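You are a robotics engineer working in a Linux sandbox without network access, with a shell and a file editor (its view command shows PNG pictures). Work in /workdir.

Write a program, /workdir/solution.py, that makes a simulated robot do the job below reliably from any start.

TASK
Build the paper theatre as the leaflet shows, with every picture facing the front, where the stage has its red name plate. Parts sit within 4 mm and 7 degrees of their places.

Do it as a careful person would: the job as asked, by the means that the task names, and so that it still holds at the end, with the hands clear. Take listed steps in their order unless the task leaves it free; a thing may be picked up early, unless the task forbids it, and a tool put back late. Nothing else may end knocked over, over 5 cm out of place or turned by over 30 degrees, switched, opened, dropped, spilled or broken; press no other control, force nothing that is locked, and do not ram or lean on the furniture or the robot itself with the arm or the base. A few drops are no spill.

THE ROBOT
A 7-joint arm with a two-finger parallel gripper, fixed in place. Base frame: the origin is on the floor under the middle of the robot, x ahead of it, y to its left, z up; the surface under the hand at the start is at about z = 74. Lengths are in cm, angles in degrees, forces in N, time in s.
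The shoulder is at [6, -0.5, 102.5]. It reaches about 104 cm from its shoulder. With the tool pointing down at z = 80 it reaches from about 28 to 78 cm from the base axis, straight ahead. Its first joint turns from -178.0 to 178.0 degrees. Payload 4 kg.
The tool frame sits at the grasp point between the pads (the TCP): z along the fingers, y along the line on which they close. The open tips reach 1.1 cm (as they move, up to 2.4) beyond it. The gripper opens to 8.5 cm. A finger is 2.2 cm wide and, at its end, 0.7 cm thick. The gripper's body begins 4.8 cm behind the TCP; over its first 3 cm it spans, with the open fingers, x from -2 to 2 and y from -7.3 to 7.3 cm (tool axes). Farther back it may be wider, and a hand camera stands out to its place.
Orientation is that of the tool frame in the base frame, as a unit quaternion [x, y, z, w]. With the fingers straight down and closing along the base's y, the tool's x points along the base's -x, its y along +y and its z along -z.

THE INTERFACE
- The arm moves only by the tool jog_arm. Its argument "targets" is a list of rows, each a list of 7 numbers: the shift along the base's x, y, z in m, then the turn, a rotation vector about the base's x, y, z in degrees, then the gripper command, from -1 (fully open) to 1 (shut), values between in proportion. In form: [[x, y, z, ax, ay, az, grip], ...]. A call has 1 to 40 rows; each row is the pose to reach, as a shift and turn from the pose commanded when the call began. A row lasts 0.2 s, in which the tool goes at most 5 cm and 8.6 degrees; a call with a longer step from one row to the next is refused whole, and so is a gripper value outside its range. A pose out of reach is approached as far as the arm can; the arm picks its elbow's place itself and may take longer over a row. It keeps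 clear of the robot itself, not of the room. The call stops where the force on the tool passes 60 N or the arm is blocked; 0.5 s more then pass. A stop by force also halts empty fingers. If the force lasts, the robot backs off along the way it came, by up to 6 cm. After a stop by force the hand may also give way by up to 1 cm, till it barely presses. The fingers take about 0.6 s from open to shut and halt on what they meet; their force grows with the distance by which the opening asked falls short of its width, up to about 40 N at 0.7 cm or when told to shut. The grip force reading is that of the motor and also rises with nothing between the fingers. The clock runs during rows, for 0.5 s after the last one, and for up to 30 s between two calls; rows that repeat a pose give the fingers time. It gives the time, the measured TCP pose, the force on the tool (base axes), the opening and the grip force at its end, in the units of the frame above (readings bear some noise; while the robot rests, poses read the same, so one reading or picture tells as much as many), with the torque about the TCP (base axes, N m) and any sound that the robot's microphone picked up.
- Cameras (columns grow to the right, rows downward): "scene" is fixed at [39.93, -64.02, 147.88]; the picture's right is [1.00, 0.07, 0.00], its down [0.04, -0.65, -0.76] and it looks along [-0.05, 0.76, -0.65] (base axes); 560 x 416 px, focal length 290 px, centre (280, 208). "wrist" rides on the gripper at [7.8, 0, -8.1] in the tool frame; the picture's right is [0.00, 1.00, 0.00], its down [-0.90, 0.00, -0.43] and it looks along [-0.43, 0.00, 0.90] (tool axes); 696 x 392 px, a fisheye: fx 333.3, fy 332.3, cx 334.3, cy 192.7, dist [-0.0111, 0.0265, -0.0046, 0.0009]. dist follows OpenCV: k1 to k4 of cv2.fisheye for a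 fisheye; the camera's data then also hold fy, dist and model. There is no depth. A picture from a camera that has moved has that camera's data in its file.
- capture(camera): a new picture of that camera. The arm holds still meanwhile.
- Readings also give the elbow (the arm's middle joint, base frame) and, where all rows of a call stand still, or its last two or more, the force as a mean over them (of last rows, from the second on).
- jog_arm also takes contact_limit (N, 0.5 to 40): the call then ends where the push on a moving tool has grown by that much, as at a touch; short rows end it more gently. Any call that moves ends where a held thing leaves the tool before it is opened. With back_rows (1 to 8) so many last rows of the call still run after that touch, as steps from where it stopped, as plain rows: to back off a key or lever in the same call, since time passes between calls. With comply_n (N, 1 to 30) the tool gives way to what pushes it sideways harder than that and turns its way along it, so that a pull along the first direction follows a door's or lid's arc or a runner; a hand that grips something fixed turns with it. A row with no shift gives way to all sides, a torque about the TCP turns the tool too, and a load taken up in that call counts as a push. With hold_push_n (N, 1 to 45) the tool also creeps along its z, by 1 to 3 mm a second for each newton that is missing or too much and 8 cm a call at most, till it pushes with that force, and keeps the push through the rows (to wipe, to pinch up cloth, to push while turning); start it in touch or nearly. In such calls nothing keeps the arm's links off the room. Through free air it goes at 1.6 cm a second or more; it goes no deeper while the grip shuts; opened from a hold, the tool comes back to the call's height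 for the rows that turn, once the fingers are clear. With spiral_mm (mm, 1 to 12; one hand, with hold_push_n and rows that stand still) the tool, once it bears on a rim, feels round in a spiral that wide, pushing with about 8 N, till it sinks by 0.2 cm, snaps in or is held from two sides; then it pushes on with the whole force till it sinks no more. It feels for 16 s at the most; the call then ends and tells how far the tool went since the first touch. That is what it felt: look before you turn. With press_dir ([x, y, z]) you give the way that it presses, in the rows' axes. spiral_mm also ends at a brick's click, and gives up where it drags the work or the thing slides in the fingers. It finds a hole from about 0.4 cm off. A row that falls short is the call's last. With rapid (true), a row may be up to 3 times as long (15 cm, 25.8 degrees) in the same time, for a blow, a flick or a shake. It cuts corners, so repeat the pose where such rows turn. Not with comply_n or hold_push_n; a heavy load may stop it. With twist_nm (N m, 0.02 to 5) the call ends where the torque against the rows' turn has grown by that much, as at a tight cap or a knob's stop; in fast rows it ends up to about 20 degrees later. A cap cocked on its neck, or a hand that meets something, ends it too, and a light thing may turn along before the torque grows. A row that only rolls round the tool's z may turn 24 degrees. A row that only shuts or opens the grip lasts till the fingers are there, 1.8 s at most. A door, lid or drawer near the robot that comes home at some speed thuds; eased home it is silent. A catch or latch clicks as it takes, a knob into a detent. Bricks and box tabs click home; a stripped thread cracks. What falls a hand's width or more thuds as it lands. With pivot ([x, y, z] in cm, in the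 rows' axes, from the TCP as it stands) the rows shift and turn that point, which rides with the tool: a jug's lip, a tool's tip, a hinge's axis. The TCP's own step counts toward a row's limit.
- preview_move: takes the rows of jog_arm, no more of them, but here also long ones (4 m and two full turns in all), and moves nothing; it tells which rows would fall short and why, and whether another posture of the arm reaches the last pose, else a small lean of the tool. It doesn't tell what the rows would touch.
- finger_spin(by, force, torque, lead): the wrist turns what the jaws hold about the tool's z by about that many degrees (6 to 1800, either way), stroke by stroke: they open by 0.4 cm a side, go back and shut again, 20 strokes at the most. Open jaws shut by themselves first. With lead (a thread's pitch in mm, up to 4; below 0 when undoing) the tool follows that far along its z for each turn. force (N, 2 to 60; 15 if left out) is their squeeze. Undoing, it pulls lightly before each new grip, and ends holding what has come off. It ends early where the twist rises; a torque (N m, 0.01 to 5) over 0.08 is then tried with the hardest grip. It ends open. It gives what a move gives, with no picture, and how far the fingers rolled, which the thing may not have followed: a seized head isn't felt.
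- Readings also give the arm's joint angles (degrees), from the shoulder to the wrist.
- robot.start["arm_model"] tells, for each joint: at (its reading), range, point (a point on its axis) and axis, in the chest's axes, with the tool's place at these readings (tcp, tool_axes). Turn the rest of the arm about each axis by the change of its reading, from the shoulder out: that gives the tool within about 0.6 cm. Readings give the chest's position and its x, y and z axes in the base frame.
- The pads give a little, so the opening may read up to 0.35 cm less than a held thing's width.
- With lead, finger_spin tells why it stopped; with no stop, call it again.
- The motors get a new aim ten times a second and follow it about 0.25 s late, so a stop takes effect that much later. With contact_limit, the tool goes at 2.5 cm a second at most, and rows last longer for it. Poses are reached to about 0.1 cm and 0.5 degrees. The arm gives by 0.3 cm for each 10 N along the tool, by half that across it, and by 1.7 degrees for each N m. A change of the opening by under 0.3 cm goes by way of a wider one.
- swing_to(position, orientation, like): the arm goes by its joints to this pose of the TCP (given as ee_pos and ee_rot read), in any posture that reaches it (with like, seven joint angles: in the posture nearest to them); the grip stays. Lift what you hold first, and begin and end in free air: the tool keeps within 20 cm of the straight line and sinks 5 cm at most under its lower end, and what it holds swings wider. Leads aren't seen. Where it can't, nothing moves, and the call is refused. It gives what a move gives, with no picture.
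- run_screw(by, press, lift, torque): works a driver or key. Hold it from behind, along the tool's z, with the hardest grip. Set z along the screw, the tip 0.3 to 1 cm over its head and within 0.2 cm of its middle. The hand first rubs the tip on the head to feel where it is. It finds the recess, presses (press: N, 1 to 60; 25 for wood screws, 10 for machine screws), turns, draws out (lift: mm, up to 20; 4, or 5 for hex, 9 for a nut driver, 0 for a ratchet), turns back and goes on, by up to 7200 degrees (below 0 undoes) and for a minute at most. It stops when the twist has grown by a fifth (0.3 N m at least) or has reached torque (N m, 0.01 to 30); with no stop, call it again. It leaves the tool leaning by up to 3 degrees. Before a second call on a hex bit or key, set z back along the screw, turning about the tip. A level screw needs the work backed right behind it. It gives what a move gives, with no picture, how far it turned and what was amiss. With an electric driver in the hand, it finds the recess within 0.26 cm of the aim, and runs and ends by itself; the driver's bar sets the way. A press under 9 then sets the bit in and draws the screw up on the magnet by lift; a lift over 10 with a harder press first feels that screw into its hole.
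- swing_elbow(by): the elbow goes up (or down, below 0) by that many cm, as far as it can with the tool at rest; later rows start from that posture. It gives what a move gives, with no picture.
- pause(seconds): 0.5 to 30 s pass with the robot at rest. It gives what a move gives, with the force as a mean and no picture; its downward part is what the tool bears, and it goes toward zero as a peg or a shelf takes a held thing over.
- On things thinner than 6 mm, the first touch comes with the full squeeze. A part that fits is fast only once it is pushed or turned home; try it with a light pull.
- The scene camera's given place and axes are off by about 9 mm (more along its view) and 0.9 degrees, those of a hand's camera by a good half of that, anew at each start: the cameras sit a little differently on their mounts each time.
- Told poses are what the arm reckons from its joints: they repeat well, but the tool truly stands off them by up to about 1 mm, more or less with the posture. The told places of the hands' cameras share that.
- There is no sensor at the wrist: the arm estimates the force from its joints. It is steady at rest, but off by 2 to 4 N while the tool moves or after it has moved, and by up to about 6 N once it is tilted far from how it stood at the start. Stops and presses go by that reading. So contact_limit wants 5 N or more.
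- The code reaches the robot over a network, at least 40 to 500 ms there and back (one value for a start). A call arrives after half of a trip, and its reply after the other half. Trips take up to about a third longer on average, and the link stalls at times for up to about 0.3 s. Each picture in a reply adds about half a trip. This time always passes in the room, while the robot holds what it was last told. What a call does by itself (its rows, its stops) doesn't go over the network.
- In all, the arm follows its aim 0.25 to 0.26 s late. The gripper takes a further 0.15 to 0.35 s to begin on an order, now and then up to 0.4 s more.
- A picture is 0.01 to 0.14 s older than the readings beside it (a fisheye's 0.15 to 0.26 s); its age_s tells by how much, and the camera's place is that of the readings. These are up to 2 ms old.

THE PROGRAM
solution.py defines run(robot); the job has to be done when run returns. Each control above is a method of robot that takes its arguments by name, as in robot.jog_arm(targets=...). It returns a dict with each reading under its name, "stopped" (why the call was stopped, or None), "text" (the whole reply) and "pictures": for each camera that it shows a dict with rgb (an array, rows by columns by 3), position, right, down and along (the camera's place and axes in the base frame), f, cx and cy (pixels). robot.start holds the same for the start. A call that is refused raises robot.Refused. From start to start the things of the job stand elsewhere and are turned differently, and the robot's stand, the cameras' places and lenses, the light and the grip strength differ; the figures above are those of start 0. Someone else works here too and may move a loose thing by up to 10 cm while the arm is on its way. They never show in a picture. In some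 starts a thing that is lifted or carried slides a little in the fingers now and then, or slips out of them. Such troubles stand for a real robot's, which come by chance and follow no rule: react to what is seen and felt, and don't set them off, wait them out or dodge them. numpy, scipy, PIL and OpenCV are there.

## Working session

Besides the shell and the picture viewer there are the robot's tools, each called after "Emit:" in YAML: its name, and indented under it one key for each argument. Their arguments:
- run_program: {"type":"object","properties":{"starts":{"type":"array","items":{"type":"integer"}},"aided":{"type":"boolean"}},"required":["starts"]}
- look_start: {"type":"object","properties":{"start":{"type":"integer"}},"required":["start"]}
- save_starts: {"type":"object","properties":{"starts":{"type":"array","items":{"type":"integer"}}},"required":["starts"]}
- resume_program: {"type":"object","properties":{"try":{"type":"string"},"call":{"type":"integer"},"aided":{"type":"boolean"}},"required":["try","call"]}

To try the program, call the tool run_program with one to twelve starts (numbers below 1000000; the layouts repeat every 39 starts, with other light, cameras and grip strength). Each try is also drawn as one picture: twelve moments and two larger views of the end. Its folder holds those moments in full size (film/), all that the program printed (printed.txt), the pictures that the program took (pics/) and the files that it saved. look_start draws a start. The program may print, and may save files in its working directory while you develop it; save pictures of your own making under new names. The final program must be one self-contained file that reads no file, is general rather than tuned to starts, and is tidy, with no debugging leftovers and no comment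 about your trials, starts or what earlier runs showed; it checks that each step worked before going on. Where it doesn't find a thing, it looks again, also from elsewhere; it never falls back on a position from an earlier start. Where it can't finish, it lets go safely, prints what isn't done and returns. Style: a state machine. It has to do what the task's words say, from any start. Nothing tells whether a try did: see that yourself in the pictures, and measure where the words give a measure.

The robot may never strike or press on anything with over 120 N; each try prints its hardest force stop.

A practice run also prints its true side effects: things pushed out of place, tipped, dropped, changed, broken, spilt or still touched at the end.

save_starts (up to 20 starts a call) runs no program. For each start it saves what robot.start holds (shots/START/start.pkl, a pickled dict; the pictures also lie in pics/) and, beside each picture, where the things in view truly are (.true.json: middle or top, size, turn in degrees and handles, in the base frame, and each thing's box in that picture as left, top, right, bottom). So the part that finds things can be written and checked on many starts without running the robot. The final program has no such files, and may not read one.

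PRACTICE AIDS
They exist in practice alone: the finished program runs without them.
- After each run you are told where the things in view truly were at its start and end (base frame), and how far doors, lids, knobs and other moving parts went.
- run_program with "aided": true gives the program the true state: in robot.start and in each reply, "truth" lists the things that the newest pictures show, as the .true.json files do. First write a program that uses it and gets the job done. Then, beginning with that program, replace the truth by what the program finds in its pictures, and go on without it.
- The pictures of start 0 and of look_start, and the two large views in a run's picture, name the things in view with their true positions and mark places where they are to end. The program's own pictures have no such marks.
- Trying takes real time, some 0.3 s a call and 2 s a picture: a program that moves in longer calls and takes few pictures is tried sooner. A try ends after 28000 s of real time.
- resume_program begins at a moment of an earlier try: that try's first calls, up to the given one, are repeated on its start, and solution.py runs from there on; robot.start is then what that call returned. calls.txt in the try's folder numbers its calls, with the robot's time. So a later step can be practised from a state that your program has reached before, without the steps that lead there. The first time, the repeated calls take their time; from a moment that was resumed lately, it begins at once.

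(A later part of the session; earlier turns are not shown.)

```bash
cd /workdir && cat src/c_vision.py src/d_arm.py
```

```text
# ------------------------------------------------------------------ seeing


def told_mount():
    """The wrist camera's nominal pose in the tool frame."""
    T = pose((7.78, 0, -8.1))
    T[:3, :3] = np.array([(0, 1, 0), (-0.90269, 0, -0.4303), (-0.4303, 0, 0.90269)]).T
    return T


def told_tool_axes(picture):
    """The tool's axes as the camera's data give them, which is finer than the readings do."""
    axes = np.array([picture["right"], picture["down"], picture["along"]], float).T
    return Rotation.from_matrix(axes @ told_mount()[:3, :3].T).as_matrix()


class View:
    """A picture of the wrist camera.  `mount` is shared by all views and gets calibrated."""

    def __init__(self, picture, tool, opening, mount):
        self.lens, self.tool, self.opening, self.mount = picture, tool, opening, mount
        rgb = picture["rgb"].astype(np.float32)
        self.rgb = rgb * (200 / max(np.percentile(rgb.max(2), 85), 30))
        pixels = self.rgb[::4, ::4].reshape(-1, 3)
        palest = pixels.min(1)
        self.white = pixels[palest >= np.percentile(palest, 92)].mean(0)
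        self.hand = [(block, tool @ block.place) for block in
                     (box(*ranges) for ranges in [PALM, *finger_blocks(opening)])]

    @property
    def camera(self):
        return self.tool @ self.mount

    def project(self, points, camera=None):
        p = at(inv(self.camera if camera is None else camera), points)
        radius = np.hypot(p[..., 0], p[..., 1]) + 1e-9
        angle = np.minimum(np.arctan2(radius, p[..., 2]), 1.5)
        bent = angle * np.polyval([*np.asarray(self.lens["dist"])[::-1], 1], angle ** 2) / radius
        return np.stack([self.lens["f"] * bent * p[..., 0] + self.lens["cx"],
                         self.lens["fy"] * bent * p[..., 1] + self.lens["cy"]], -1)

    def shows(self, points, solids=(), margin=0.08):
        """Which of these points are in the picture and hidden by neither the hand nor the solids.
        With None for the solids, the hand hides nothing either."""
        uv = self.project(points)
        rows, columns = self.rgb.shape[:2]
        seen = (uv > 4).all(1) & (uv < (columns - 5, rows - 5)).all(1)
        seen &= np.hypot(uv[:, 0] - self.lens["cx"], uv[:, 1] - self.lens["cy"]) < 1.04 * self.lens["f"]
        eye = self.camera[:3, 3]
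        for group, gap in ((self.hand, 0.25), (solids, margin)) if solids is not None else ():
            for solid, T in group:
                if seen.any():
                    back = inv(T)
                    seen[seen] = ~solid.blocks(at(back, eye), at(back, points[seen]), gap)
        return seen

    def colours(self, points):
        return bilinear(self.rgb, self.project(points))


class Trace:
    """The model edges that one view shows, and how strong an edge the picture has beside each."""

    STEP = 0.5

    def __init__(self, view, edges, T, solids, reach):
        placed = shifted(T, edges)
        sight = unit(view.camera[:3, 3] - placed[:, 0])
        facing = np.maximum((sight * placed[:, 2]).sum(1), (sight * placed[:, 3]).sum(1)) > 0.12
        keep = facing & (np.abs((sight * placed[:, 1]).sum(1)) < 0.96)
        keep[keep] = view.shows(placed[keep, 0], solids)
        self.view, self.edges, placed = view, edges[keep], placed[keep]
        self.uv = view.project(placed[:, 0])
        along = unit(view.project(placed[:, 0] + 0.01 * placed[:, 1]) - self.uv)
        self.normal = along[:, ::-1] * (-1, 1)
        pad = 8
        offsets = np.arange(-round(reach / self.STEP) - pad, round(reach / self.STEP) + pad + 1) * self.STEP
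        spots = self.uv[:, None] + offsets[:, None] * self.normal[:, None]
        profile = sum(bilinear(view.rgb, spots + k * along[:, None]) for k in (-1.5, -0.5, 0.5, 1.5)) / 4
        steps = np.linalg.norm(gaussian_filter1d(profile, 1.4, axis=1, order=1), axis=2)
        grooves = 3 * np.maximum(gaussian_filter1d(profile.mean(2), 3.0, axis=1, order=2), 0)
        self.strength = np.where(self.edges[:, 4, :1] > 0, grooves, steps)[:, pad:-pad]
        self.offsets = offsets[pad:-pad]

    def peaks(self):
        """For each sample: how far off the picture's edge lies (pixels), and how clear it is (0 to 1)."""
        s = self.strength
        crest = (s[:, 1:-1] >= s[:, :-2]) & (s[:, 1:-1] > s[:, 2:])
        nearness = np.exp(-0.5 * (self.offsets[1:-1] / self.offsets[-1]) ** 2 * 2)
        best = (np.sqrt(s[:, 1:-1]) * crest * nearness).argmax(1)
        row = np.arange(len(s))
        a, b, c = s[row, best], s[row, best + 1], s[row, best + 2]
        offset = self.offsets[best + 1] + np.clip(0.5 * (a - c) / np.minimum(a - 2 * b + c, -1e-6), -1, 1) * self.STEP
        return offset, crest[row, best] * b ** 2 / (b ** 2 + 3.0 ** 2)

    def slide(self, T, camera=None):
        """How far each sample moves across its edge if the thing stood at T (pixels)."""
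        return ((self.view.project(at(T, self.edges[:, 0]), camera) - self.uv) * self.normal).sum(1)


def nudged(T, change):
    return T @ pose(change[:3], change[3:])


def robust_step(jacobian, offset, clarity, spread, drift, scale):
    """The change that best explains the offsets, and its covariance.  `spread` is what is
    expected of each unknown beforehand (0 keeps it fixed) and `drift` how far it has gone."""
    free = spread > 0
    J, prior = jacobian[:, free], 1 / spread[free] ** 2
    change = np.zeros(J.shape[1])
    for width in scale * np.array([2, 1.5, 1, 1, 1]):
        weight = clarity / (1 + ((offset - J @ change) / width) ** 2) ** 2
        information = J.T @ (J * weight[:, None]) + np.diag(prior)
        change = np.linalg.solve(information, J.T @ (weight * offset) - prior * drift[free])
    full, doubt = np.zeros(len(spread)), np.zeros(len(spread))
    full[free], doubt[free] = change, np.sqrt(np.diag(np.linalg.inv(information)))
    return full, doubt


class Fit:
    """A pose found in pictures: `match` is the share of the edges in view that agree with it."""

    def __init__(self, T, match=0.0, count=0, doubt=None):
        self.pose, self.match, self.count = T, match, count
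        self.doubt = np.full(6, np.inf) if doubt is None else doubt


FLAT = (1.0, 1.0, 0, 0, 0, 3.0)


def level_spread(T, rise=0.0, tilt=0.0):
    """Like FLAT, for a thing that lies on any of its faces and may be a little raised or tilted."""
    up = np.abs(T[2, :3]) > 0.75
    return np.concatenate([np.where(up, rise, 1.0), np.where(up, 3.0, tilt)])


def seek(edges, T, views, solids, shift, turn):
    """The pose, within this shift and turn on the table, at which most edges meet the picture's."""
    about = lambda x, y, yaw: pose(T[:3, 3] + (x, y, 0)) @ pose(turn=(0, 0, yaw)) @ pose(-T[:3, 3]) @ T
    pixel = min(np.linalg.norm(view.camera[:3, 3] - T[:3, 3]) for view in views) / views[0].lens["f"]
    size = np.linalg.norm(edges[:, 0], axis=1).max()
    cell = max(1.5 * pixel, shift / 10)
    grid = np.stack(np.meshgrid(*(np.linspace(-span, span, 2 * int(np.ceil(span / step)) + 1) for span, step in
                                  ((shift, cell), (shift, cell), (turn, np.degrees(1.4 * cell / size))))), -1)
    grid = grid.reshape(-1, 3).astype(np.float32)
    total = np.zeros(len(grid), np.float32)
    for view in views:
        trace = Trace(view, edges[::1 + len(edges) // 900], T, solids, 1.3 * (shift + size * np.radians(turn)) / pixel)
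        if not len(trace.uv):
            continue
        score = trace.strength / (trace.strength + 5.0)
        score = maximum_filter1d(score - uniform_filter1d(score, 21, axis=1), int(2 * cell / pixel) | 1, axis=1)
        slopes = np.array([trace.slide(about(*step)) / 0.05 for step in 0.05 * np.eye(3)], np.float32)
        index = np.clip(grid @ slopes / Trace.STEP + score.shape[1] / 2, 0, score.shape[1] - 1).astype(np.int32)
        total += score[np.arange(len(score)), index].sum(1)
    return about(*grid[total.argmax()])


def fit(edges, T, views, solids, spread=FLAT, reaches=(5, 3, 2)):
    """Brings the model's edges onto the pictures', starting from the pose T.
    `solids` is a function that gives what may hide them while the thing stands at a pose."""
    spread, drift, doubt = np.array(spread, float), np.zeros(6), None
    for reach in reaches:
        traces = [Trace(view, edges, T, solids(T), reach) for view in views]
        traces = [trace for trace in traces if len(trace.uv)]
        if sum(len(trace.uv) for trace in traces) < 8:
            return Fit(T)
        offset, clarity = np.concatenate([trace.peaks() for trace in traces], 1)
        jacobian = np.array([np.concatenate([trace.slide(nudged(T, step)) for trace in traces]) / 0.02
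                             for step in 0.02 * np.eye(6)]).T
        change, doubt = robust_step(jacobian, offset, clarity, spread, drift, reach / 2.2)
        T, drift = nudged(T, change), drift + change
    agree = clarity * (np.abs(offset - jacobian @ change) < 1.0)
    return Fit(T, agree.mean(), len(agree), doubt)


FINGER_GAP = line((1.1, 0, -0.6), (1.1, 0, 2.0), 0.05, (1, 0, 0), (1, 0, 0), groove=True)


def calibrate(mount, edges, T, views, solids):
    """Adjusts the camera's mount, in place, till all views agree on the thing's pose and on where
    the shut fingers meet.  Each view may be a little off its told pose.  Gives the thing's pose."""
    alone = [max((fit(edges, seek(edges, pose((0, 0, z)) @ T, [view], [], 2.0, 3.0), [view], solids,
                      (1, 1, 1, 0.5, 0.5, 2), (7, 5, 3, 2)) for z in (-1.4, 0, 1.4)), key=lambda own: own.match)
             for view in views]
    traces = [Trace(view, edges, own.pose, solids(own.pose), 2) for view, own in zip(views, alone) if own.match > 0.45]
    if len(traces) < 5:
        return Fit(T)
    views = [trace.view for trace in traces]
    spread = np.array([*FLAT, 1.0, 1.0, 1.0, 0.6, 0.6, 0.6] + [0.06] * 6 * len(views))
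    drift, steps = np.zeros(len(spread)), 0.02 * np.eye(6)
    for scale in (20, 8, 3, 1.5, 1, 0.9, 0.9):
        offset, clarity, jacobian = [], [], []
        for i, view in enumerate(views):
            own = Trace(view, edges, T, solids(T), 2.5) if scale <= 1 else traces[i]
            gap = [Trace(view, FINGER_GAP, view.tool, None, 4)] if scale <= 1 and view.opening < 0.1 else []
            for trace, place in zip([own] + gap, (T, view.tool)):
                now, (found, clear) = trace.slide(place), trace.peaks()
                rows = np.zeros((len(now), len(spread)))
                rows[:, 6:12] = np.array([trace.slide(place, nudged(view.camera, step)) - now for step in steps]).T / 0.02
                if trace is own:
                    rows[:, :6] = np.array([trace.slide(nudged(T, step)) - now for step in steps]).T / 0.02
                    rows[:, 12 + 6 * i:18 + 6 * i] = rows[:, 6:12]
                offset, clarity, jacobian = offset + [found - now], clarity + [clear], jacobian + [rows]
        offset, clarity, jacobian = map(np.concatenate, (offset, clarity, jacobian))
        change, doubt = robust_step(jacobian, offset, clarity, spread, drift, scale)
        T, drift = nudged(T, change[:6]), drift + change
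        mount[:] = nudged(mount, change[6:12])
        for view, slip in zip(views, change[12:].reshape(-1, 6)):
            view.tool = nudged(view.camera, slip) @ inv(mount)
    agree = clarity * (np.abs(offset - jacobian @ change) < 1.0)
    return Fit(T, agree.mean(), len(agree), doubt[:6])


def woodiness(colours):
    """High on the yellow wood of stage and boards, low on the table.  Colours are relative to white."""
    yellow = np.log(colours[..., :2].mean(-1) / colours[..., 2])
    return np.clip((yellow - 0.06) / 0.3, 0, 1) * np.clip(colours[..., 0] / 0.25 - 0.6, 0, 1)


def beam_look(colours):
    """High on narrow things that are darker than what lies round them, the more so if reddish."""
    red, green, blue = np.moveaxis(np.log(colours), -1, 0)
    around = cv2.morphologyEx(green, cv2.MORPH_CLOSE, cv2.getStructuringElement(cv2.MORPH_ELLIPSE, (13, 13)))
    return np.clip((around - green) / 0.6, 0, 1) * np.clip(0.35 + (red - green - 0.4 * (green - blue)) / 0.15, 0.2, 1)


class Plan:
    """A feature of the views' colours, laid flat on a level plane, for coarse searches."""

    SCALE = 2.5
    LOW, HIGH = np.array([-15.0, -75.0]), np.array([110.0, 95.0])

    def __init__(self, views, z, feature, solids=()):
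        x, y = np.meshgrid(*(np.arange(low, high, 1 / self.SCALE) for low, high in zip(self.LOW, self.HIGH)))
        points = np.stack([x, y, np.full(x.shape, z)], -1)
        total, weights = np.zeros(x.shape, np.float32), np.zeros(x.shape, np.float32)
        for view in views:
            colours = bilinear(cv2.GaussianBlur(view.rgb, (0, 0), 0.8), view.project(points)) / view.white + 0.02
            coarse = points[::2, ::2]
            seen = view.shows(coarse.reshape(-1, 3), solids).reshape(coarse.shape[:2])
            weight = seen * unit(view.camera[:3, 3] - coarse)[..., 2] ** 6
            weight = cv2.resize(weight.astype(np.float32), x.shape[::-1], interpolation=cv2.INTER_NEAREST)
            total += weight * feature(colours)
            weights += weight
        self.seen = (weights > 0.02).astype(np.float32)
        self.value = self.seen * total / (weights + 1e-9)

    def rectangles(self, size, band, count):
        """Places (score, x, y, yaw) where the feature steps down across all of a rectangle's outline."""
        reach = int((np.hypot(*size) / 2 + band) * self.SCALE) + 1
        x, y = np.meshgrid(*[np.arange(-reach, reach + 1) / self.SCALE] * 2)

        def mean(image, kernel):
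            return cv2.filter2D(image, -1, kernel / kernel.sum(), borderType=cv2.BORDER_CONSTANT)

        best, best_yaw = np.zeros_like(self.value), np.zeros_like(self.value)
        for yaw in np.arange(0, 180, 4.0):
            c, s = np.cos(np.radians(yaw)), np.sin(np.radians(yaw))
            gap = np.maximum(np.abs(c * x + s * y) - size[0] / 2, np.abs(c * y - s * x) - size[1] / 2)
            inner, outer = (np.clip((band / 2 - np.abs(gap + side * band / 2)) * self.SCALE + 0.5, 0, 1)
                            .astype(np.float32) for side in (1, -1))
            share = [np.maximum(mean(self.seen, kernel), 1e-3) for kernel in (inner, outer)]
            score = mean(self.value, inner) / share[0] - mean(self.value, outer) / share[1]
            score *= np.clip(share[0] * 2 - 0.8, 0, 1) * np.clip(share[1] * 3 - 0.6, 0, 1)
            best_yaw[score > best] = yaw
            best = np.maximum(best, score)
        found = []
        while len(found) < count and best.max() > 0.05:
            row, column = np.unravel_index(best.argmax(), best.shape)
            found.append((best[row, column], *(self.LOW + np.array([column, row]) / self.SCALE), best_yaw[row, column]))
            centre, radius = (int(column), int(row)), int(min(4.0, size[1] + 0.3) * self.SCALE)
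            stretch = radius if size[1] > 4 else int(size[0] / 3 * self.SCALE)
            cv2.ellipse(best, centre, (stretch, radius), float(best_yaw[row, column]), 0, 360, 0, -1)
        return found


# ------------------------------------------------------------------ the arm

DOWN = pose(turn=(0, 180, 0))
SHOULDER = np.array([5.96, -0.54, 102.48])
WRIST_BACK = 30.95
UPPER_ARM, FOREARM = 42.07, 31.44
REACH = 72.9


def tool_pose(place, yaw, lean=(0, 0)):
    """The tool pointing down, turned by yaw, with its tip then swung toward the level vector `lean`."""
    return pose(place, (lean[1], -lean[0], 0)) @ pose(turn=(0, 0, yaw)) @ DOWN


def lean_and_yaw(T):
    level = T[:2, 2]
    lean = unit(level) * np.degrees(np.arctan2(np.linalg.norm(level), -T[2, 2]))
    return lean, yaw_of(pose(turn=(-lean[1], lean[0], 0)) @ T @ DOWN)


def raised(T, height):
    return pose((0, 0, height)) @ T


def wrist_of(T):
    """The wrist's place as seen from the shoulder."""
    return T[:3, 3] - WRIST_BACK * T[:3, 2] - SHOULDER


def bearing(T):
    x, y, _ = wrist_of(T)
    return float(np.degrees(np.arctan2(y, x)))


def joints_for(T):
    """The joint angles that reach this pose with the elbow up."""
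    wrist = wrist_of(T)
    span = min(np.linalg.norm(wrist), UPPER_ARM + FOREARM - 1e-3)
    corner = lambda a, b, opposite: np.degrees(np.arccos(np.clip((a * a + b * b - opposite ** 2) / (2 * a * b), -1, 1)))
    shoulder = np.degrees(np.arctan2(np.hypot(*wrist[:2]), wrist[2])) - corner(UPPER_ARM, span, FOREARM)
    elbow = 180 - corner(UPPER_ARM, FOREARM, span)
    R = (inv(pose(turn=(0, 0, bearing(T))) @ pose(turn=(0, shoulder + elbow, 0))) @ T)[:3, :3]
    twist, bend, roll = np.degrees([np.arctan2(R[1, 2], R[0, 2]), np.arccos(np.clip(R[2, 2], -1, 1)),
                                    np.arctan2(R[2, 1], -R[2, 0])])
    return [float(angle) for angle in (bearing(T), shoulder, 0, elbow, -twist, bend, wrap(180 - roll))]


def strain(T):
    """How awkward this pose is for the arm; infinite where it is out of reach."""
    _, _, _, elbow, twist, bend, roll = joints_for(T)
    total = 0.0
    for value, easy, limit in ((np.linalg.norm(wrist_of(T)), 69.5, REACH), (elbow, 125, 140), (bend, 100, 113),
                               (-bend, -35, -14), (abs(twist), 60, 110), (abs(roll), 145, 169)):
        if value > limit:
            return np.inf
        total += 2 * (max(value - easy, 0) / (limit - easy)) ** 2
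    return total


def within_reach(T):
    """This pose with the tool leant outward as far as the arm needs it to be."""
    outward = unit(T[:2, 3] - SHOULDER[:2])
    for _ in range(30):
        if np.linalg.norm(wrist_of(T)) <= REACH - 0.4 and joints_for(T)[5] <= 110:
            break
        T = pose(T[:3, 3], (1.5 * outward[1], -1.5 * outward[0], 0)) @ pose(-T[:3, 3]) @ T
    return T


def plumb_line(T, height):
    """Poses from this one straight up to a height of the TCP."""
    rise = height - T[2, 3]
    return [within_reach(raised(T, part)) for part in np.linspace(0, rise, int(rise / 4.4) + 2)[1:]] if rise > 0 else []


class Arm:
    """Moves the tool between poses and keeps the last readings."""

    DEAD_BAND = 0.45

    def __init__(self, robot):
        self.robot, self.reading = robot, robot.start
        self.grip = -1.0
        self.mount = told_mount()

    @property
    def pose(self):
        T = pose(self.reading["ee_pos"])
        T[:3, :3] = Rotation.from_quat(self.reading["ee_rot"]).as_matrix()
        return T

    @property
    def width(self):
        return self.reading["width"]

    def look(self):
        picture = self.robot.capture(camera="wrist")["pictures"]["wrist"]
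        tool = self.pose
        tool[:3, :3] = told_tool_axes(picture)
        return View(picture, tool, self.width, self.mount)

    def path(self, goals, step, turn_step):
        """Poses on the way through the goals, rolling the way round that the last joint allows."""
        poses, here = [], self.pose
        for goal in goals:
            (lean, yaw), (new_lean, new_yaw) = lean_and_yaw(here), lean_and_yaw(goal)
            turn = wrap(new_yaw - yaw)
            if abs(turn) > 12 or np.linalg.norm(goal[:3, 3] - here[:3, 3]) > 8:
                roll = joints_for(goal)[6] - joints_for(here)[6] + wrap(bearing(goal) - bearing(here))
                turn = roll + wrap(turn - roll)
            count = int(np.ceil(max(np.linalg.norm(goal[:3, 3] - here[:3, 3]) / step, 1e-3,
                                    np.hypot(turn, np.linalg.norm(new_lean - lean)) / turn_step)))
            poses += [tool_pose(here[:3, 3] + share * (goal[:3, 3] - here[:3, 3]), yaw + share * turn,
                                lean + share * (new_lean - lean)) for share in np.arange(1, count + 1) / count]
            here = goal
        return poses

    def move(self, *goals, opening=None, step=4.5, turn_step=8.0, **options):
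        """Goes through the goals and tells whether the tool got to the last one."""
        if opening is not None:
            self.grip = float(np.clip(1 - 2 * opening / FULL_OPENING, -1, 1))
        origin = self.pose
        poses = self.path(goals or [origin], step, turn_step)
        while poses:
            part, poses = poses[:38], poses[38:]
            rows = [[*map(float, (T[:3, 3] - origin[:3, 3]) / 100), *map(float, turn_of(T @ inv(origin))), self.grip]
                    for T in part]
            self.reading = self.robot.jog_arm(targets=rows, **options)
            origin = part[-1]
            if self.reading["stopped"] or np.linalg.norm(self.pose[:3, 3] - origin[:3, 3]) > 1.0:
                return False
        return True

    def steer(self, goal, point=(0, 0, 0), **options):
        """A short move that brings a point of the tool frame to where the goal has it.
        Turns that the joints would not follow are left out."""
        if np.linalg.norm(turn_of(goal @ inv(self.pose))) < self.DEAD_BAND:
            goal = pose(at(goal, point) - at(self.pose, point)) @ self.pose
        return self.move(goal, **options)

    def swing(self, T):
        """Goes to a pose in free air, into the posture with the elbow up."""
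        self.reading = self.robot.swing_to(position=T[:3, 3].tolist(), like=joints_for(T),
                                           orientation=Rotation.from_matrix(T[:3, :3]).as_quat().tolist())

    def lift_elbow(self):
        if abs(self.reading["joint angles"][2]) > 30:
            self.reading = self.robot.swing_elbow(by=15.0)
```

```bash
cd /workdir && cat src/e_find.py src/f_plan.py
```

```text
# ------------------------------------------------------------------ finding things


def nearest(views, place, count):
    """The views that look most steeply and closely at a place."""
    place = np.array(place, float)[None]
    seeing = [view for view in views if view.shows(place)[0]]
    return sorted(seeing, key=lambda view: np.linalg.norm((view.camera[:3, 3] - place[0]) * (1, 1, 0.5)))[:count]


def refit(world, thing, views, shift=0.0):
    """Where the stage or a board stands, if that is within about `shift` of where it is thought to be."""
    edges, solids, T = world.edges(thing), world.hiders(thing), thing.pose
    if shift:
        T = seek(edges, T, views, solids(T), shift, 4 * shift)
    return fit(edges, T, views, solids)


def find_slab(world, thing, views, calibrated=True):
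    """Searches the views for the stage or a board."""
    size = thing.solids[0].high - thing.solids[0].low
    edges, solids = world.edges(thing), world.hiders(thing)
    others = [other for other in (world.stage, *world.boards.values()) if other is not thing and other.pose is not None]
    best = Fit(None)
    for _, x, y, yaw in Plan(views, TABLE_Z + size[2], woodiness).rectangles(size[:2], 1.6, 7):
        chosen = nearest(views, (x, y, TABLE_Z), 3 if calibrated else 1)
        if not chosen or any(np.hypot(*(other.pose[:2, 3] - (x, y))) < 14 for other in others):
            continue
        for turn in range(0, 360, 90):
            T = flat(x, y, TABLE_Z, yaw + turn)
            T = seek(edges, T, chosen, solids(T), 2.4, 6.0)
            found = fit(edges, T, chosen, solids, level_spread(T, 0 if calibrated else 1.0), (4, 3, 2))
            if found.count > 100 and found.match > best.match:
                best = found
                best.pose[2, 3] = TABLE_Z
    return best


def cut_contrast(beam, T, views, solids):
    """How much darker than the wood beside them the places of a beam's notches and slot look."""
    values = []
    for view in views:
        cuts = shifted(T, beam.grooves)
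        facing = (unit(view.camera[:3, 3] - cuts[:, 0]) * cuts[:, 2]).sum(1) > 0.35
        points = cuts[facing, 0] + 0.1 * cuts[facing, 2]
        points = cuts[facing, 0][view.shows(points, solids)]
        if len(points):
            row = np.log(view.colours(points[:, None] + np.arange(-0.7, 0.71, 0.1)[:, None] * T[:3, 0]) + 6)
            beside = np.median(row[:, [0, 1, -2, -1]], axis=1, keepdims=True)
            values.append(np.abs(row[:, 5:10] - beside).mean(2).max(1) - 0.25)
    return np.concatenate(values).sum() / (sum(map(len, values)) + 8) if values else 0.0


def brownness(beam, T, views, solids):
    """The share of a beam's upper face that looks like its dark, reddish wood."""
    points = at(T, [(x, 0, 0) for x in np.arange(-6.5, 6.6, 0.5)])
    points[:, 2] += np.abs(T[2, 1:3]) @ BEAM_SIZE[1:] / 2
    colours = [view.colours(points[seen]) / view.white for view in views if (seen := view.shows(points, solids)).any()]
    if not colours:
        return 0.0
    red, green, blue = np.log(np.concatenate(colours) + 0.02).T
    return float(np.mean((green < -0.45) & (red - green > 0.08) & (red - green > 0.55 * (green - blue))))


def fit_beam(world, beam, x, y, yaw, views, shift):
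    """The pose of a beam near this place, upright or on its side, on the table, a board or its rim."""
    solids, best = world.hiders(beam), Fit(None)
    ends = at(flat(x, y, 0, yaw), [(reach, 0, 0) for reach in np.linspace(-7, 7, 8)])
    raised = np.any([(np.abs(at(inv(board.pose), ends)[:, :2]) < np.array(BOARD_SIZE[:2]) / 2 + 0.3).all(1)
                     for board in world.boards.values() if board.pose is not None] + [ends[:, 2] > 1], axis=0)
    if raised.all() or not raised.any():
        lifts, leeway = [BOARD_SIZE[2] * raised[0]], (0, 0)
    else:
        lifts, leeway = [0, BOARD_SIZE[2] / 2, BOARD_SIZE[2]], (0.3, 4.0)
    for roll, height in ((0, BEAM_SIZE[2]), (90, BEAM_SIZE[1])):
        for lift in lifts:
            T = flat(x, y, TABLE_Z + lift + height / 2, yaw) @ pose(turn=(roll, 0, 0))
            T = seek(beam.edges, T, views, solids(T), shift, 6 * shift)
            found = fit(beam.edges, T, views, solids, level_spread(T, *(leeway if 0 < lift < BOARD_SIZE[2] else (0, 0))),
                        (5, 4, 3, 2))
            found.merit = found.match - 0.06 * (0 < lift < BOARD_SIZE[2])
            if found.count > 30 and found.merit > getattr(best, "merit", 0):
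                best = found
    if best.pose is not None:
        ways = [best.pose @ pose(turn=turn) for turn in ((0, 0, 0), (180, 0, 0), (0, 180, 0), (0, 0, 180))]
        contrasts = [cut_contrast(beam, T, views, solids(T)) for T in ways]
        best.pose, best.lead = ways[int(np.argmax(contrasts))], np.diff(np.sort(contrasts))[-1]
        best.brown = brownness(beam, best.pose, views, solids(best.pose))
    return best


def find_beam(world, beam, views):
    """Searches the views for a beam that is not the other one."""
    others = [other for other in world.beams if other is not beam and other.pose is not None]
    plan = Plan(views, TABLE_Z + 1.8, beam_look, world.solids(but=[beam, *world.boards.values()]))
    best = Fit(None)
    for _, x, y, yaw in plan.rectangles((BEAM_SIZE[0], 1.7), 1.0, 6):
        chosen = nearest(views, (x, y, TABLE_Z + 1), 4)
        found = fit_beam(world, beam, x, y, yaw, chosen, 1.5) if chosen else Fit(None)
        if found.pose is not None and all(np.linalg.norm(o.pose[:3, 3] - found.pose[:3, 3]) > 1.2 for o in others):
            found.match *= min(1.0, found.brown / 0.6)
            if found.match > best.match:
                best = found
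    return best


def find_leaflet(world, views):
    """Searches behind the stage for the leaflet's rows of pictures."""
    sheet = world.leaflet.solids[0].place
    spots = at(sheet, [[(x + side * (half + 0.9), 0, z) for side in (-1, 1)] + [(x + side * half / 2, 0, z) for side in (-1, 1)]
                       for x, z, half in LEAFLET_PICTURES]).astype(np.float32)
    greys = [np.log(cv2.GaussianBlur(view.rgb.mean(2), (0, 0), 3) + 10) for view in views]
    heading = np.degrees(np.arctan2(*(world.stage.pose[1::-1, 3] - SHOULDER[1::-1])))
    best, score = flat(*world.stage.pose[:3, 3], heading - 90) @ pose((0, 26, 0)), 0
    for across, along, turn, step in ((27, 18, 48, 1.5), (2, 2, 4, 0.4)):
        shifts = np.stack(np.meshgrid(np.arange(-across, across + 0.1, step), np.arange(-along, along + 0.1, step), [0]), -1)
        shifts = at(best, shifts.reshape(-1, 3)).astype(np.float32)
        yaws, score = yaw_of(best) + np.arange(-turn, turn + 0.1, 2.5 * step), 0
        for yaw in yaws:
            points = shifts[:, None, None] + at(flat(0, 0, 0, yaw), spots)
            contrast = np.zeros(points.shape[:2])
            for view, grey in zip(views, greys):
                values = bilinear(grey, view.project(points))
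                seen = view.shows(points[:, :, 2:].mean(2).reshape(-1, 3), None).reshape(contrast.shape)
                contrast += seen * np.clip(values[..., :2].min(2) - values[..., 2:].max(2), -0.05, 0.2)
            totals = contrast.sum(1)
            if totals.max() > score:
                best, score = flat(*shifts[totals.argmax()], yaw), totals.max()
    return Fit(best, score / (0.2 * len(LEAFLET_PICTURES)))


# ------------------------------------------------------------------ planning


def skin(blocks, step):
    """Points on the faces of these blocks."""
    points = []
    for ranges in blocks:
        low, high = np.array(ranges).T
        grid = np.stack(np.meshgrid(*(np.linspace(a, b, int((b - a) / step) + 2) for a, b in ranges)), -1).reshape(-1, 3)
        points.append(grid[((grid == low) | (grid == high)).any(1)])
    return np.concatenate(points)


BODY = skin([PALM, *WRIST_BLOCKS], 1.4)


@cache
def hand_cloud(opening):
    """Points on the hand, and the room that each of them needs."""
    blocks = finger_blocks(opening)
    tips = skin([block for block in blocks if block[2][1] > 0], 0.6)
    rest = np.concatenate([skin([block for block in blocks if block[2][1] <= 0], 1.2), BODY])
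    return np.concatenate([tips, rest]), np.repeat([0.12, 0.6], [len(tips), len(rest)])


class Obstacles:
    """The table and the things on it, but for one."""

    def __init__(self, world, but):
        placed = world.solids(but=[but])
        self.solids = [(solid, inv(T)) for solid, T in placed]
        corners = np.array([at(T, solid.corners) for solid, T in placed])
        self.low, self.high = corners.min(1) - 1.2, corners.max(1) + 1.2

    def clearance(self, T, opening):
        """The room, up to 0.6 cm, that the hand has to spare at this pose and on its way up from it."""
        cloud, room = hand_cloud(round(opening, 1))
        points = at(T, cloud)
        least = min((points[:, 2] - TABLE_Z - room).min(), 0.6)
        for i in np.flatnonzero(((points.min(0) < self.high) & (points.max(0) > self.low)).all(1)):
            solid, back = self.solids[i]
            near = np.flatnonzero(points[:, 2] < self.high[i, 2])
            near = near[((points[near, :2] > self.low[i, :2]) & (points[near, :2] < self.high[i, :2])).all(1)]
            if len(near) and least > 0:
                swept = points[near] + np.array([[(0, 0, 0)], [(0, 0, 3)]])
                least = min(least, (solid.distance(at(back, swept)) - room[near]).min())
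        return least


SLACKS = ((2.0, 0.0), (1.2, 0.3), (0.7, 1.0), (0.5, 2.0))
RELEASE_SLACKS = ((1.2, 0.0), (0.7, 0.5))
CARD_LEANS = (0, -1.5, 1.5)


class Grasp:
    """A way to hold a thing: the tool's pose in the thing's frame, and the width between the pads.
    A skewed grasp comes in at a lean, and the pads turn the thing to themselves as they shut."""

    def __init__(self, tool, width, cost, skew=0):
        self.tool, self.width, self.cost = tool, width, cost
        self.entry = pose(turn=(skew, 0, 0)) @ tool
        self.slacks = SLACKS[:1] if abs(skew) > 5 else SLACKS


PAD = np.array([(x, 0, -z) for x in np.linspace(-0.99, 0.99, 10) for z in np.arange(0.1, 3.6, 0.2)])


def pinch(solid, frame, width, tip, pitch, side):
    """The tool in the x-z plane of `frame`, with the finger tips at `tip` there; also the pads' area on the solid."""
    tips = frame @ pose((tip[0], 0, tip[1]), (0, pitch, 0)) @ pose(turn=(0, 0, side)) @ DOWN
    area = 0.044 * (solid.distance(at(inv(solid.place) @ tips, PAD)) < 0).sum()
    return tips @ pose((0, 0, -tip_reach(width))), area


def card_grasps(card):
    """Grasps round a card's upper edge, the best first."""
    solid, grasps = card.solids[0], []
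    heights = np.arange(solid.high[2], 0, -0.05)
    span = max(solid.high[0] - 1.4, 0.5)
    for x in np.linspace(-span, span, 2 * int(np.ceil(span / 1.0)) + 1):
        top = heights[(solid.distance(np.array([(x, 0, z) for z in heights])) < 0).argmax()]
        for pitch, depth, side in product((0, -15, 15, -30, 30, -45, 45), (2.5, 1.8, 3.8, 5.0), (0, 180)):
            tip = np.array((x, top)) - depth * np.array((np.sin(np.radians(pitch)), np.cos(np.radians(pitch))))
            tool, area = pinch(solid, np.eye(4), CARD_THICKNESS, tip, pitch, side)
            if area > 2.2 and solid.distance(at(tool, BODY)).min() > 1.0:
                cost = max(4.6 - area, 0) + 0.3 * abs(x) + abs(pitch) / 15 + 0.4 * max(depth - 2.5, 0)
                grasps += [Grasp(tool, CARD_THICKNESS, cost + abs(skew), skew) for skew in CARD_LEANS]
    return sorted(grasps, key=lambda grasp: grasp.cost)


def beam_grasps(beam):
    """Grasps from each of a beam's four long sides, the best first."""
    solid, grasps = beam.solids[0], []
    for roll in (0, 90, 180, 270):
        narrow = roll % 180 == 0
        width, height = BEAM_SIZE[1:] if narrow else BEAM_SIZE[:0:-1]
        frame = pose(turn=(roll, 0, 0))
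        for x, pitch, gap, side in product((-6.4, -5.4, -4.0, -2.6, -1.6, 0, 1.5, 4.0, 5.4, 6.4),
                                           (0, -15, 15, -30, 30, -45, 45),
                                           (0.2, 0.6, 1.2) if narrow else (0.2, 0.85), (0, 180)):
            tip = (x, gap - height / 2 + 1.1 * abs(np.sin(np.radians(pitch))))
            tool, area = pinch(solid, frame, width, tip, pitch, side)
            cost = max(3.2 - area, 0) + 0.2 * abs(x + 1.0) + abs(pitch) / 15
            if area > 0.6:
                grasps += [Grasp(tool, width, cost + abs(skew) / 5, skew)
                           for skew in ((0, -12, 12, -24, 24) if narrow and gap > 1 else (0,))]
    return sorted(grasps, key=lambda grasp: grasp.cost)


def downward(T):
    return T[2, 2] < -0.6


def berth(T, width, slacks, obstacles):
    """The cost of having the tool at this pose, and the opening that suits it."""
    effort = max(strain(T), strain(raised(T, 2.0))) if downward(T) else np.inf
    best = (np.inf, 0)
    for slack, cost in slacks if np.isfinite(effort) else ():
        if cost < best[0]:
            room = obstacles.clearance(T, width + slack)
            if room > -0.14:
                best = min(best, (cost + 12 * max(0.5 - room, 0) ** 2, width + slack))
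    return effort + best[0], best[1]


class Transfer:
    """One pick and place: `goal` is the thing's pose in the frame of `carrier`."""

    def __init__(self, thing, grasp, carrier, goal, openings, cost):
        self.thing, self.grasp, self.carrier, self.goal, self.cost = thing, grasp, carrier, goal, cost
        self.pick_opening, self.release_opening = openings


def best_transfer(world, thing, goals):
    """The easiest way to bring a thing to one of the goals (carrier, pose there, cost), if there is one."""
    obstacles, best, limit = Obstacles(world, thing), None, 40.0
    start, ends = thing.pose, [carrier.pose @ goal for carrier, goal, _ in goals]
    for grasp in thing.grasps if goals else ():
        if grasp.cost + min(cost for _, _, cost in goals) >= limit:
            break
        if not downward(start @ grasp.entry) or not any(downward(end @ grasp.tool) for end in ends):
            continue
        pick, pick_opening = berth(start @ grasp.entry, grasp.width, grasp.slacks, obstacles)
        for (carrier, goal, cost), end in zip(goals, ends):
            if grasp.cost + pick + cost < limit:
                place, release_opening = berth(end @ grasp.tool, grasp.width, RELEASE_SLACKS, obstacles)
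                if grasp.cost + pick + cost + place < limit:
                    limit = grasp.cost + pick + cost + place
                    best = Transfer(thing, grasp, carrier, goal, (pick_opening, release_opening), limit)
    return best


def card_transfer(world, card):
    goals = [(world.stage, card.seat @ pose(turn=(lean, 0, 0)), abs(lean)) for lean in CARD_LEANS]
    return best_transfer(world, card, goals)


def beam_seat(side):
    return flat(side * BEAM_X, BEAM_Y, BEAM_Z, 90)


def posture(T):
    return "upright" if T[2, 2] > 0.8 else "on end" if abs(T[2, 0]) > 0.8 else "fallen"


def onward_cost(beam, T, obstacles):
    """How hard it would be to take a beam from this pose in a way that brings it nearer to its seat."""
    best, fallen = 15.0, posture(T) == "fallen"
    for grasp in beam.grasps:
        if grasp.cost >= best:
            break
        if abs(grasp.tool[0, 2]) > 0.6 if fallen else downward(grasp.tool):
            best = min(best, grasp.cost + berth(T @ grasp.entry, grasp.width, grasp.slacks, obstacles)[0])
    return best


UPRIGHT = [np.eye(4)]
ON_END = [pose(turn=(0, 90, 0)), pose(turn=(0, -90, 0))]


def free_spots(world, beam, turns):
    """Goals for a beam, turned in one of these ways, on the boards where they have the most room."""
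    obstacles, spots = Obstacles(world, beam), []
    solids = [(solid, back) for solid, back in obstacles.solids if solid.high[2] != BOARD_SIZE[2]]
    axis = np.array([(x, 0, 0) for x in np.linspace(-7, 7, 15)])
    for board, turn, yaw in product(world.boards.values(), turns, (0, 90, 180, 270)):
        R = pose(turn=(0, 0, yaw)) @ turn
        half = np.abs(R[:3, :3]) @ BEAM_SIZE / 2
        spans = np.array(BOARD_SIZE[:2]) / 2 - half[:2] - 1.2
        places = np.array(list(product(*(np.linspace(-span, span, int(span / 0.4) + 1) for span in spans),
                                       [BOARD_SIZE[2] + half[2]])))
        points = at(board.pose, places[:, None] + at(R, axis))
        room = np.min([solid.distance(at(back, points)).min(1) for solid, back in solids], axis=0)
        for _ in range(3):
            best = room.argmax()
            if room[best] > 2.0:
                goal = pose(places[best]) @ R
                spots.append((board, goal, onward_cost(beam, board.pose @ goal, obstacles) + 4.0 / min(room[best], 6.0)))
            room[np.linalg.norm(places - places[best], axis=1) < 6] = 0
    return sorted((spot for spot in spots if spot[2] < 15), key=lambda spot: spot[2])


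def beam_aside(world, beam, may_stand):
    """The next step toward having a beam upright on a free spot.  A fallen one gets there by way of its end."""
    if posture(beam.pose) != "fallen":
        return best_transfer(world, beam, free_spots(world, beam, UPRIGHT))
    rolled = pose(turn=(90 * round(np.degrees(np.arctan2(*beam.pose[2, 1:3])) / 90), 0, 0))
    return (may_stand and best_transfer(world, beam, free_spots(world, beam, ON_END))
            or best_transfer(world, beam, free_spots(world, beam, [rolled])))


def beam_onward(world, beam, seats):
    """The next step toward having a beam in one of these seats."""
    direct = None
    if posture(beam.pose) == "upright":
        direct = best_transfer(world, beam, [(world.stage, seat, 0) for seat in seats])
    if direct and (direct.cost < 4.5 or beam.carrier is not None):
        return direct
    return beam_aside(world, beam, True) or direct
```

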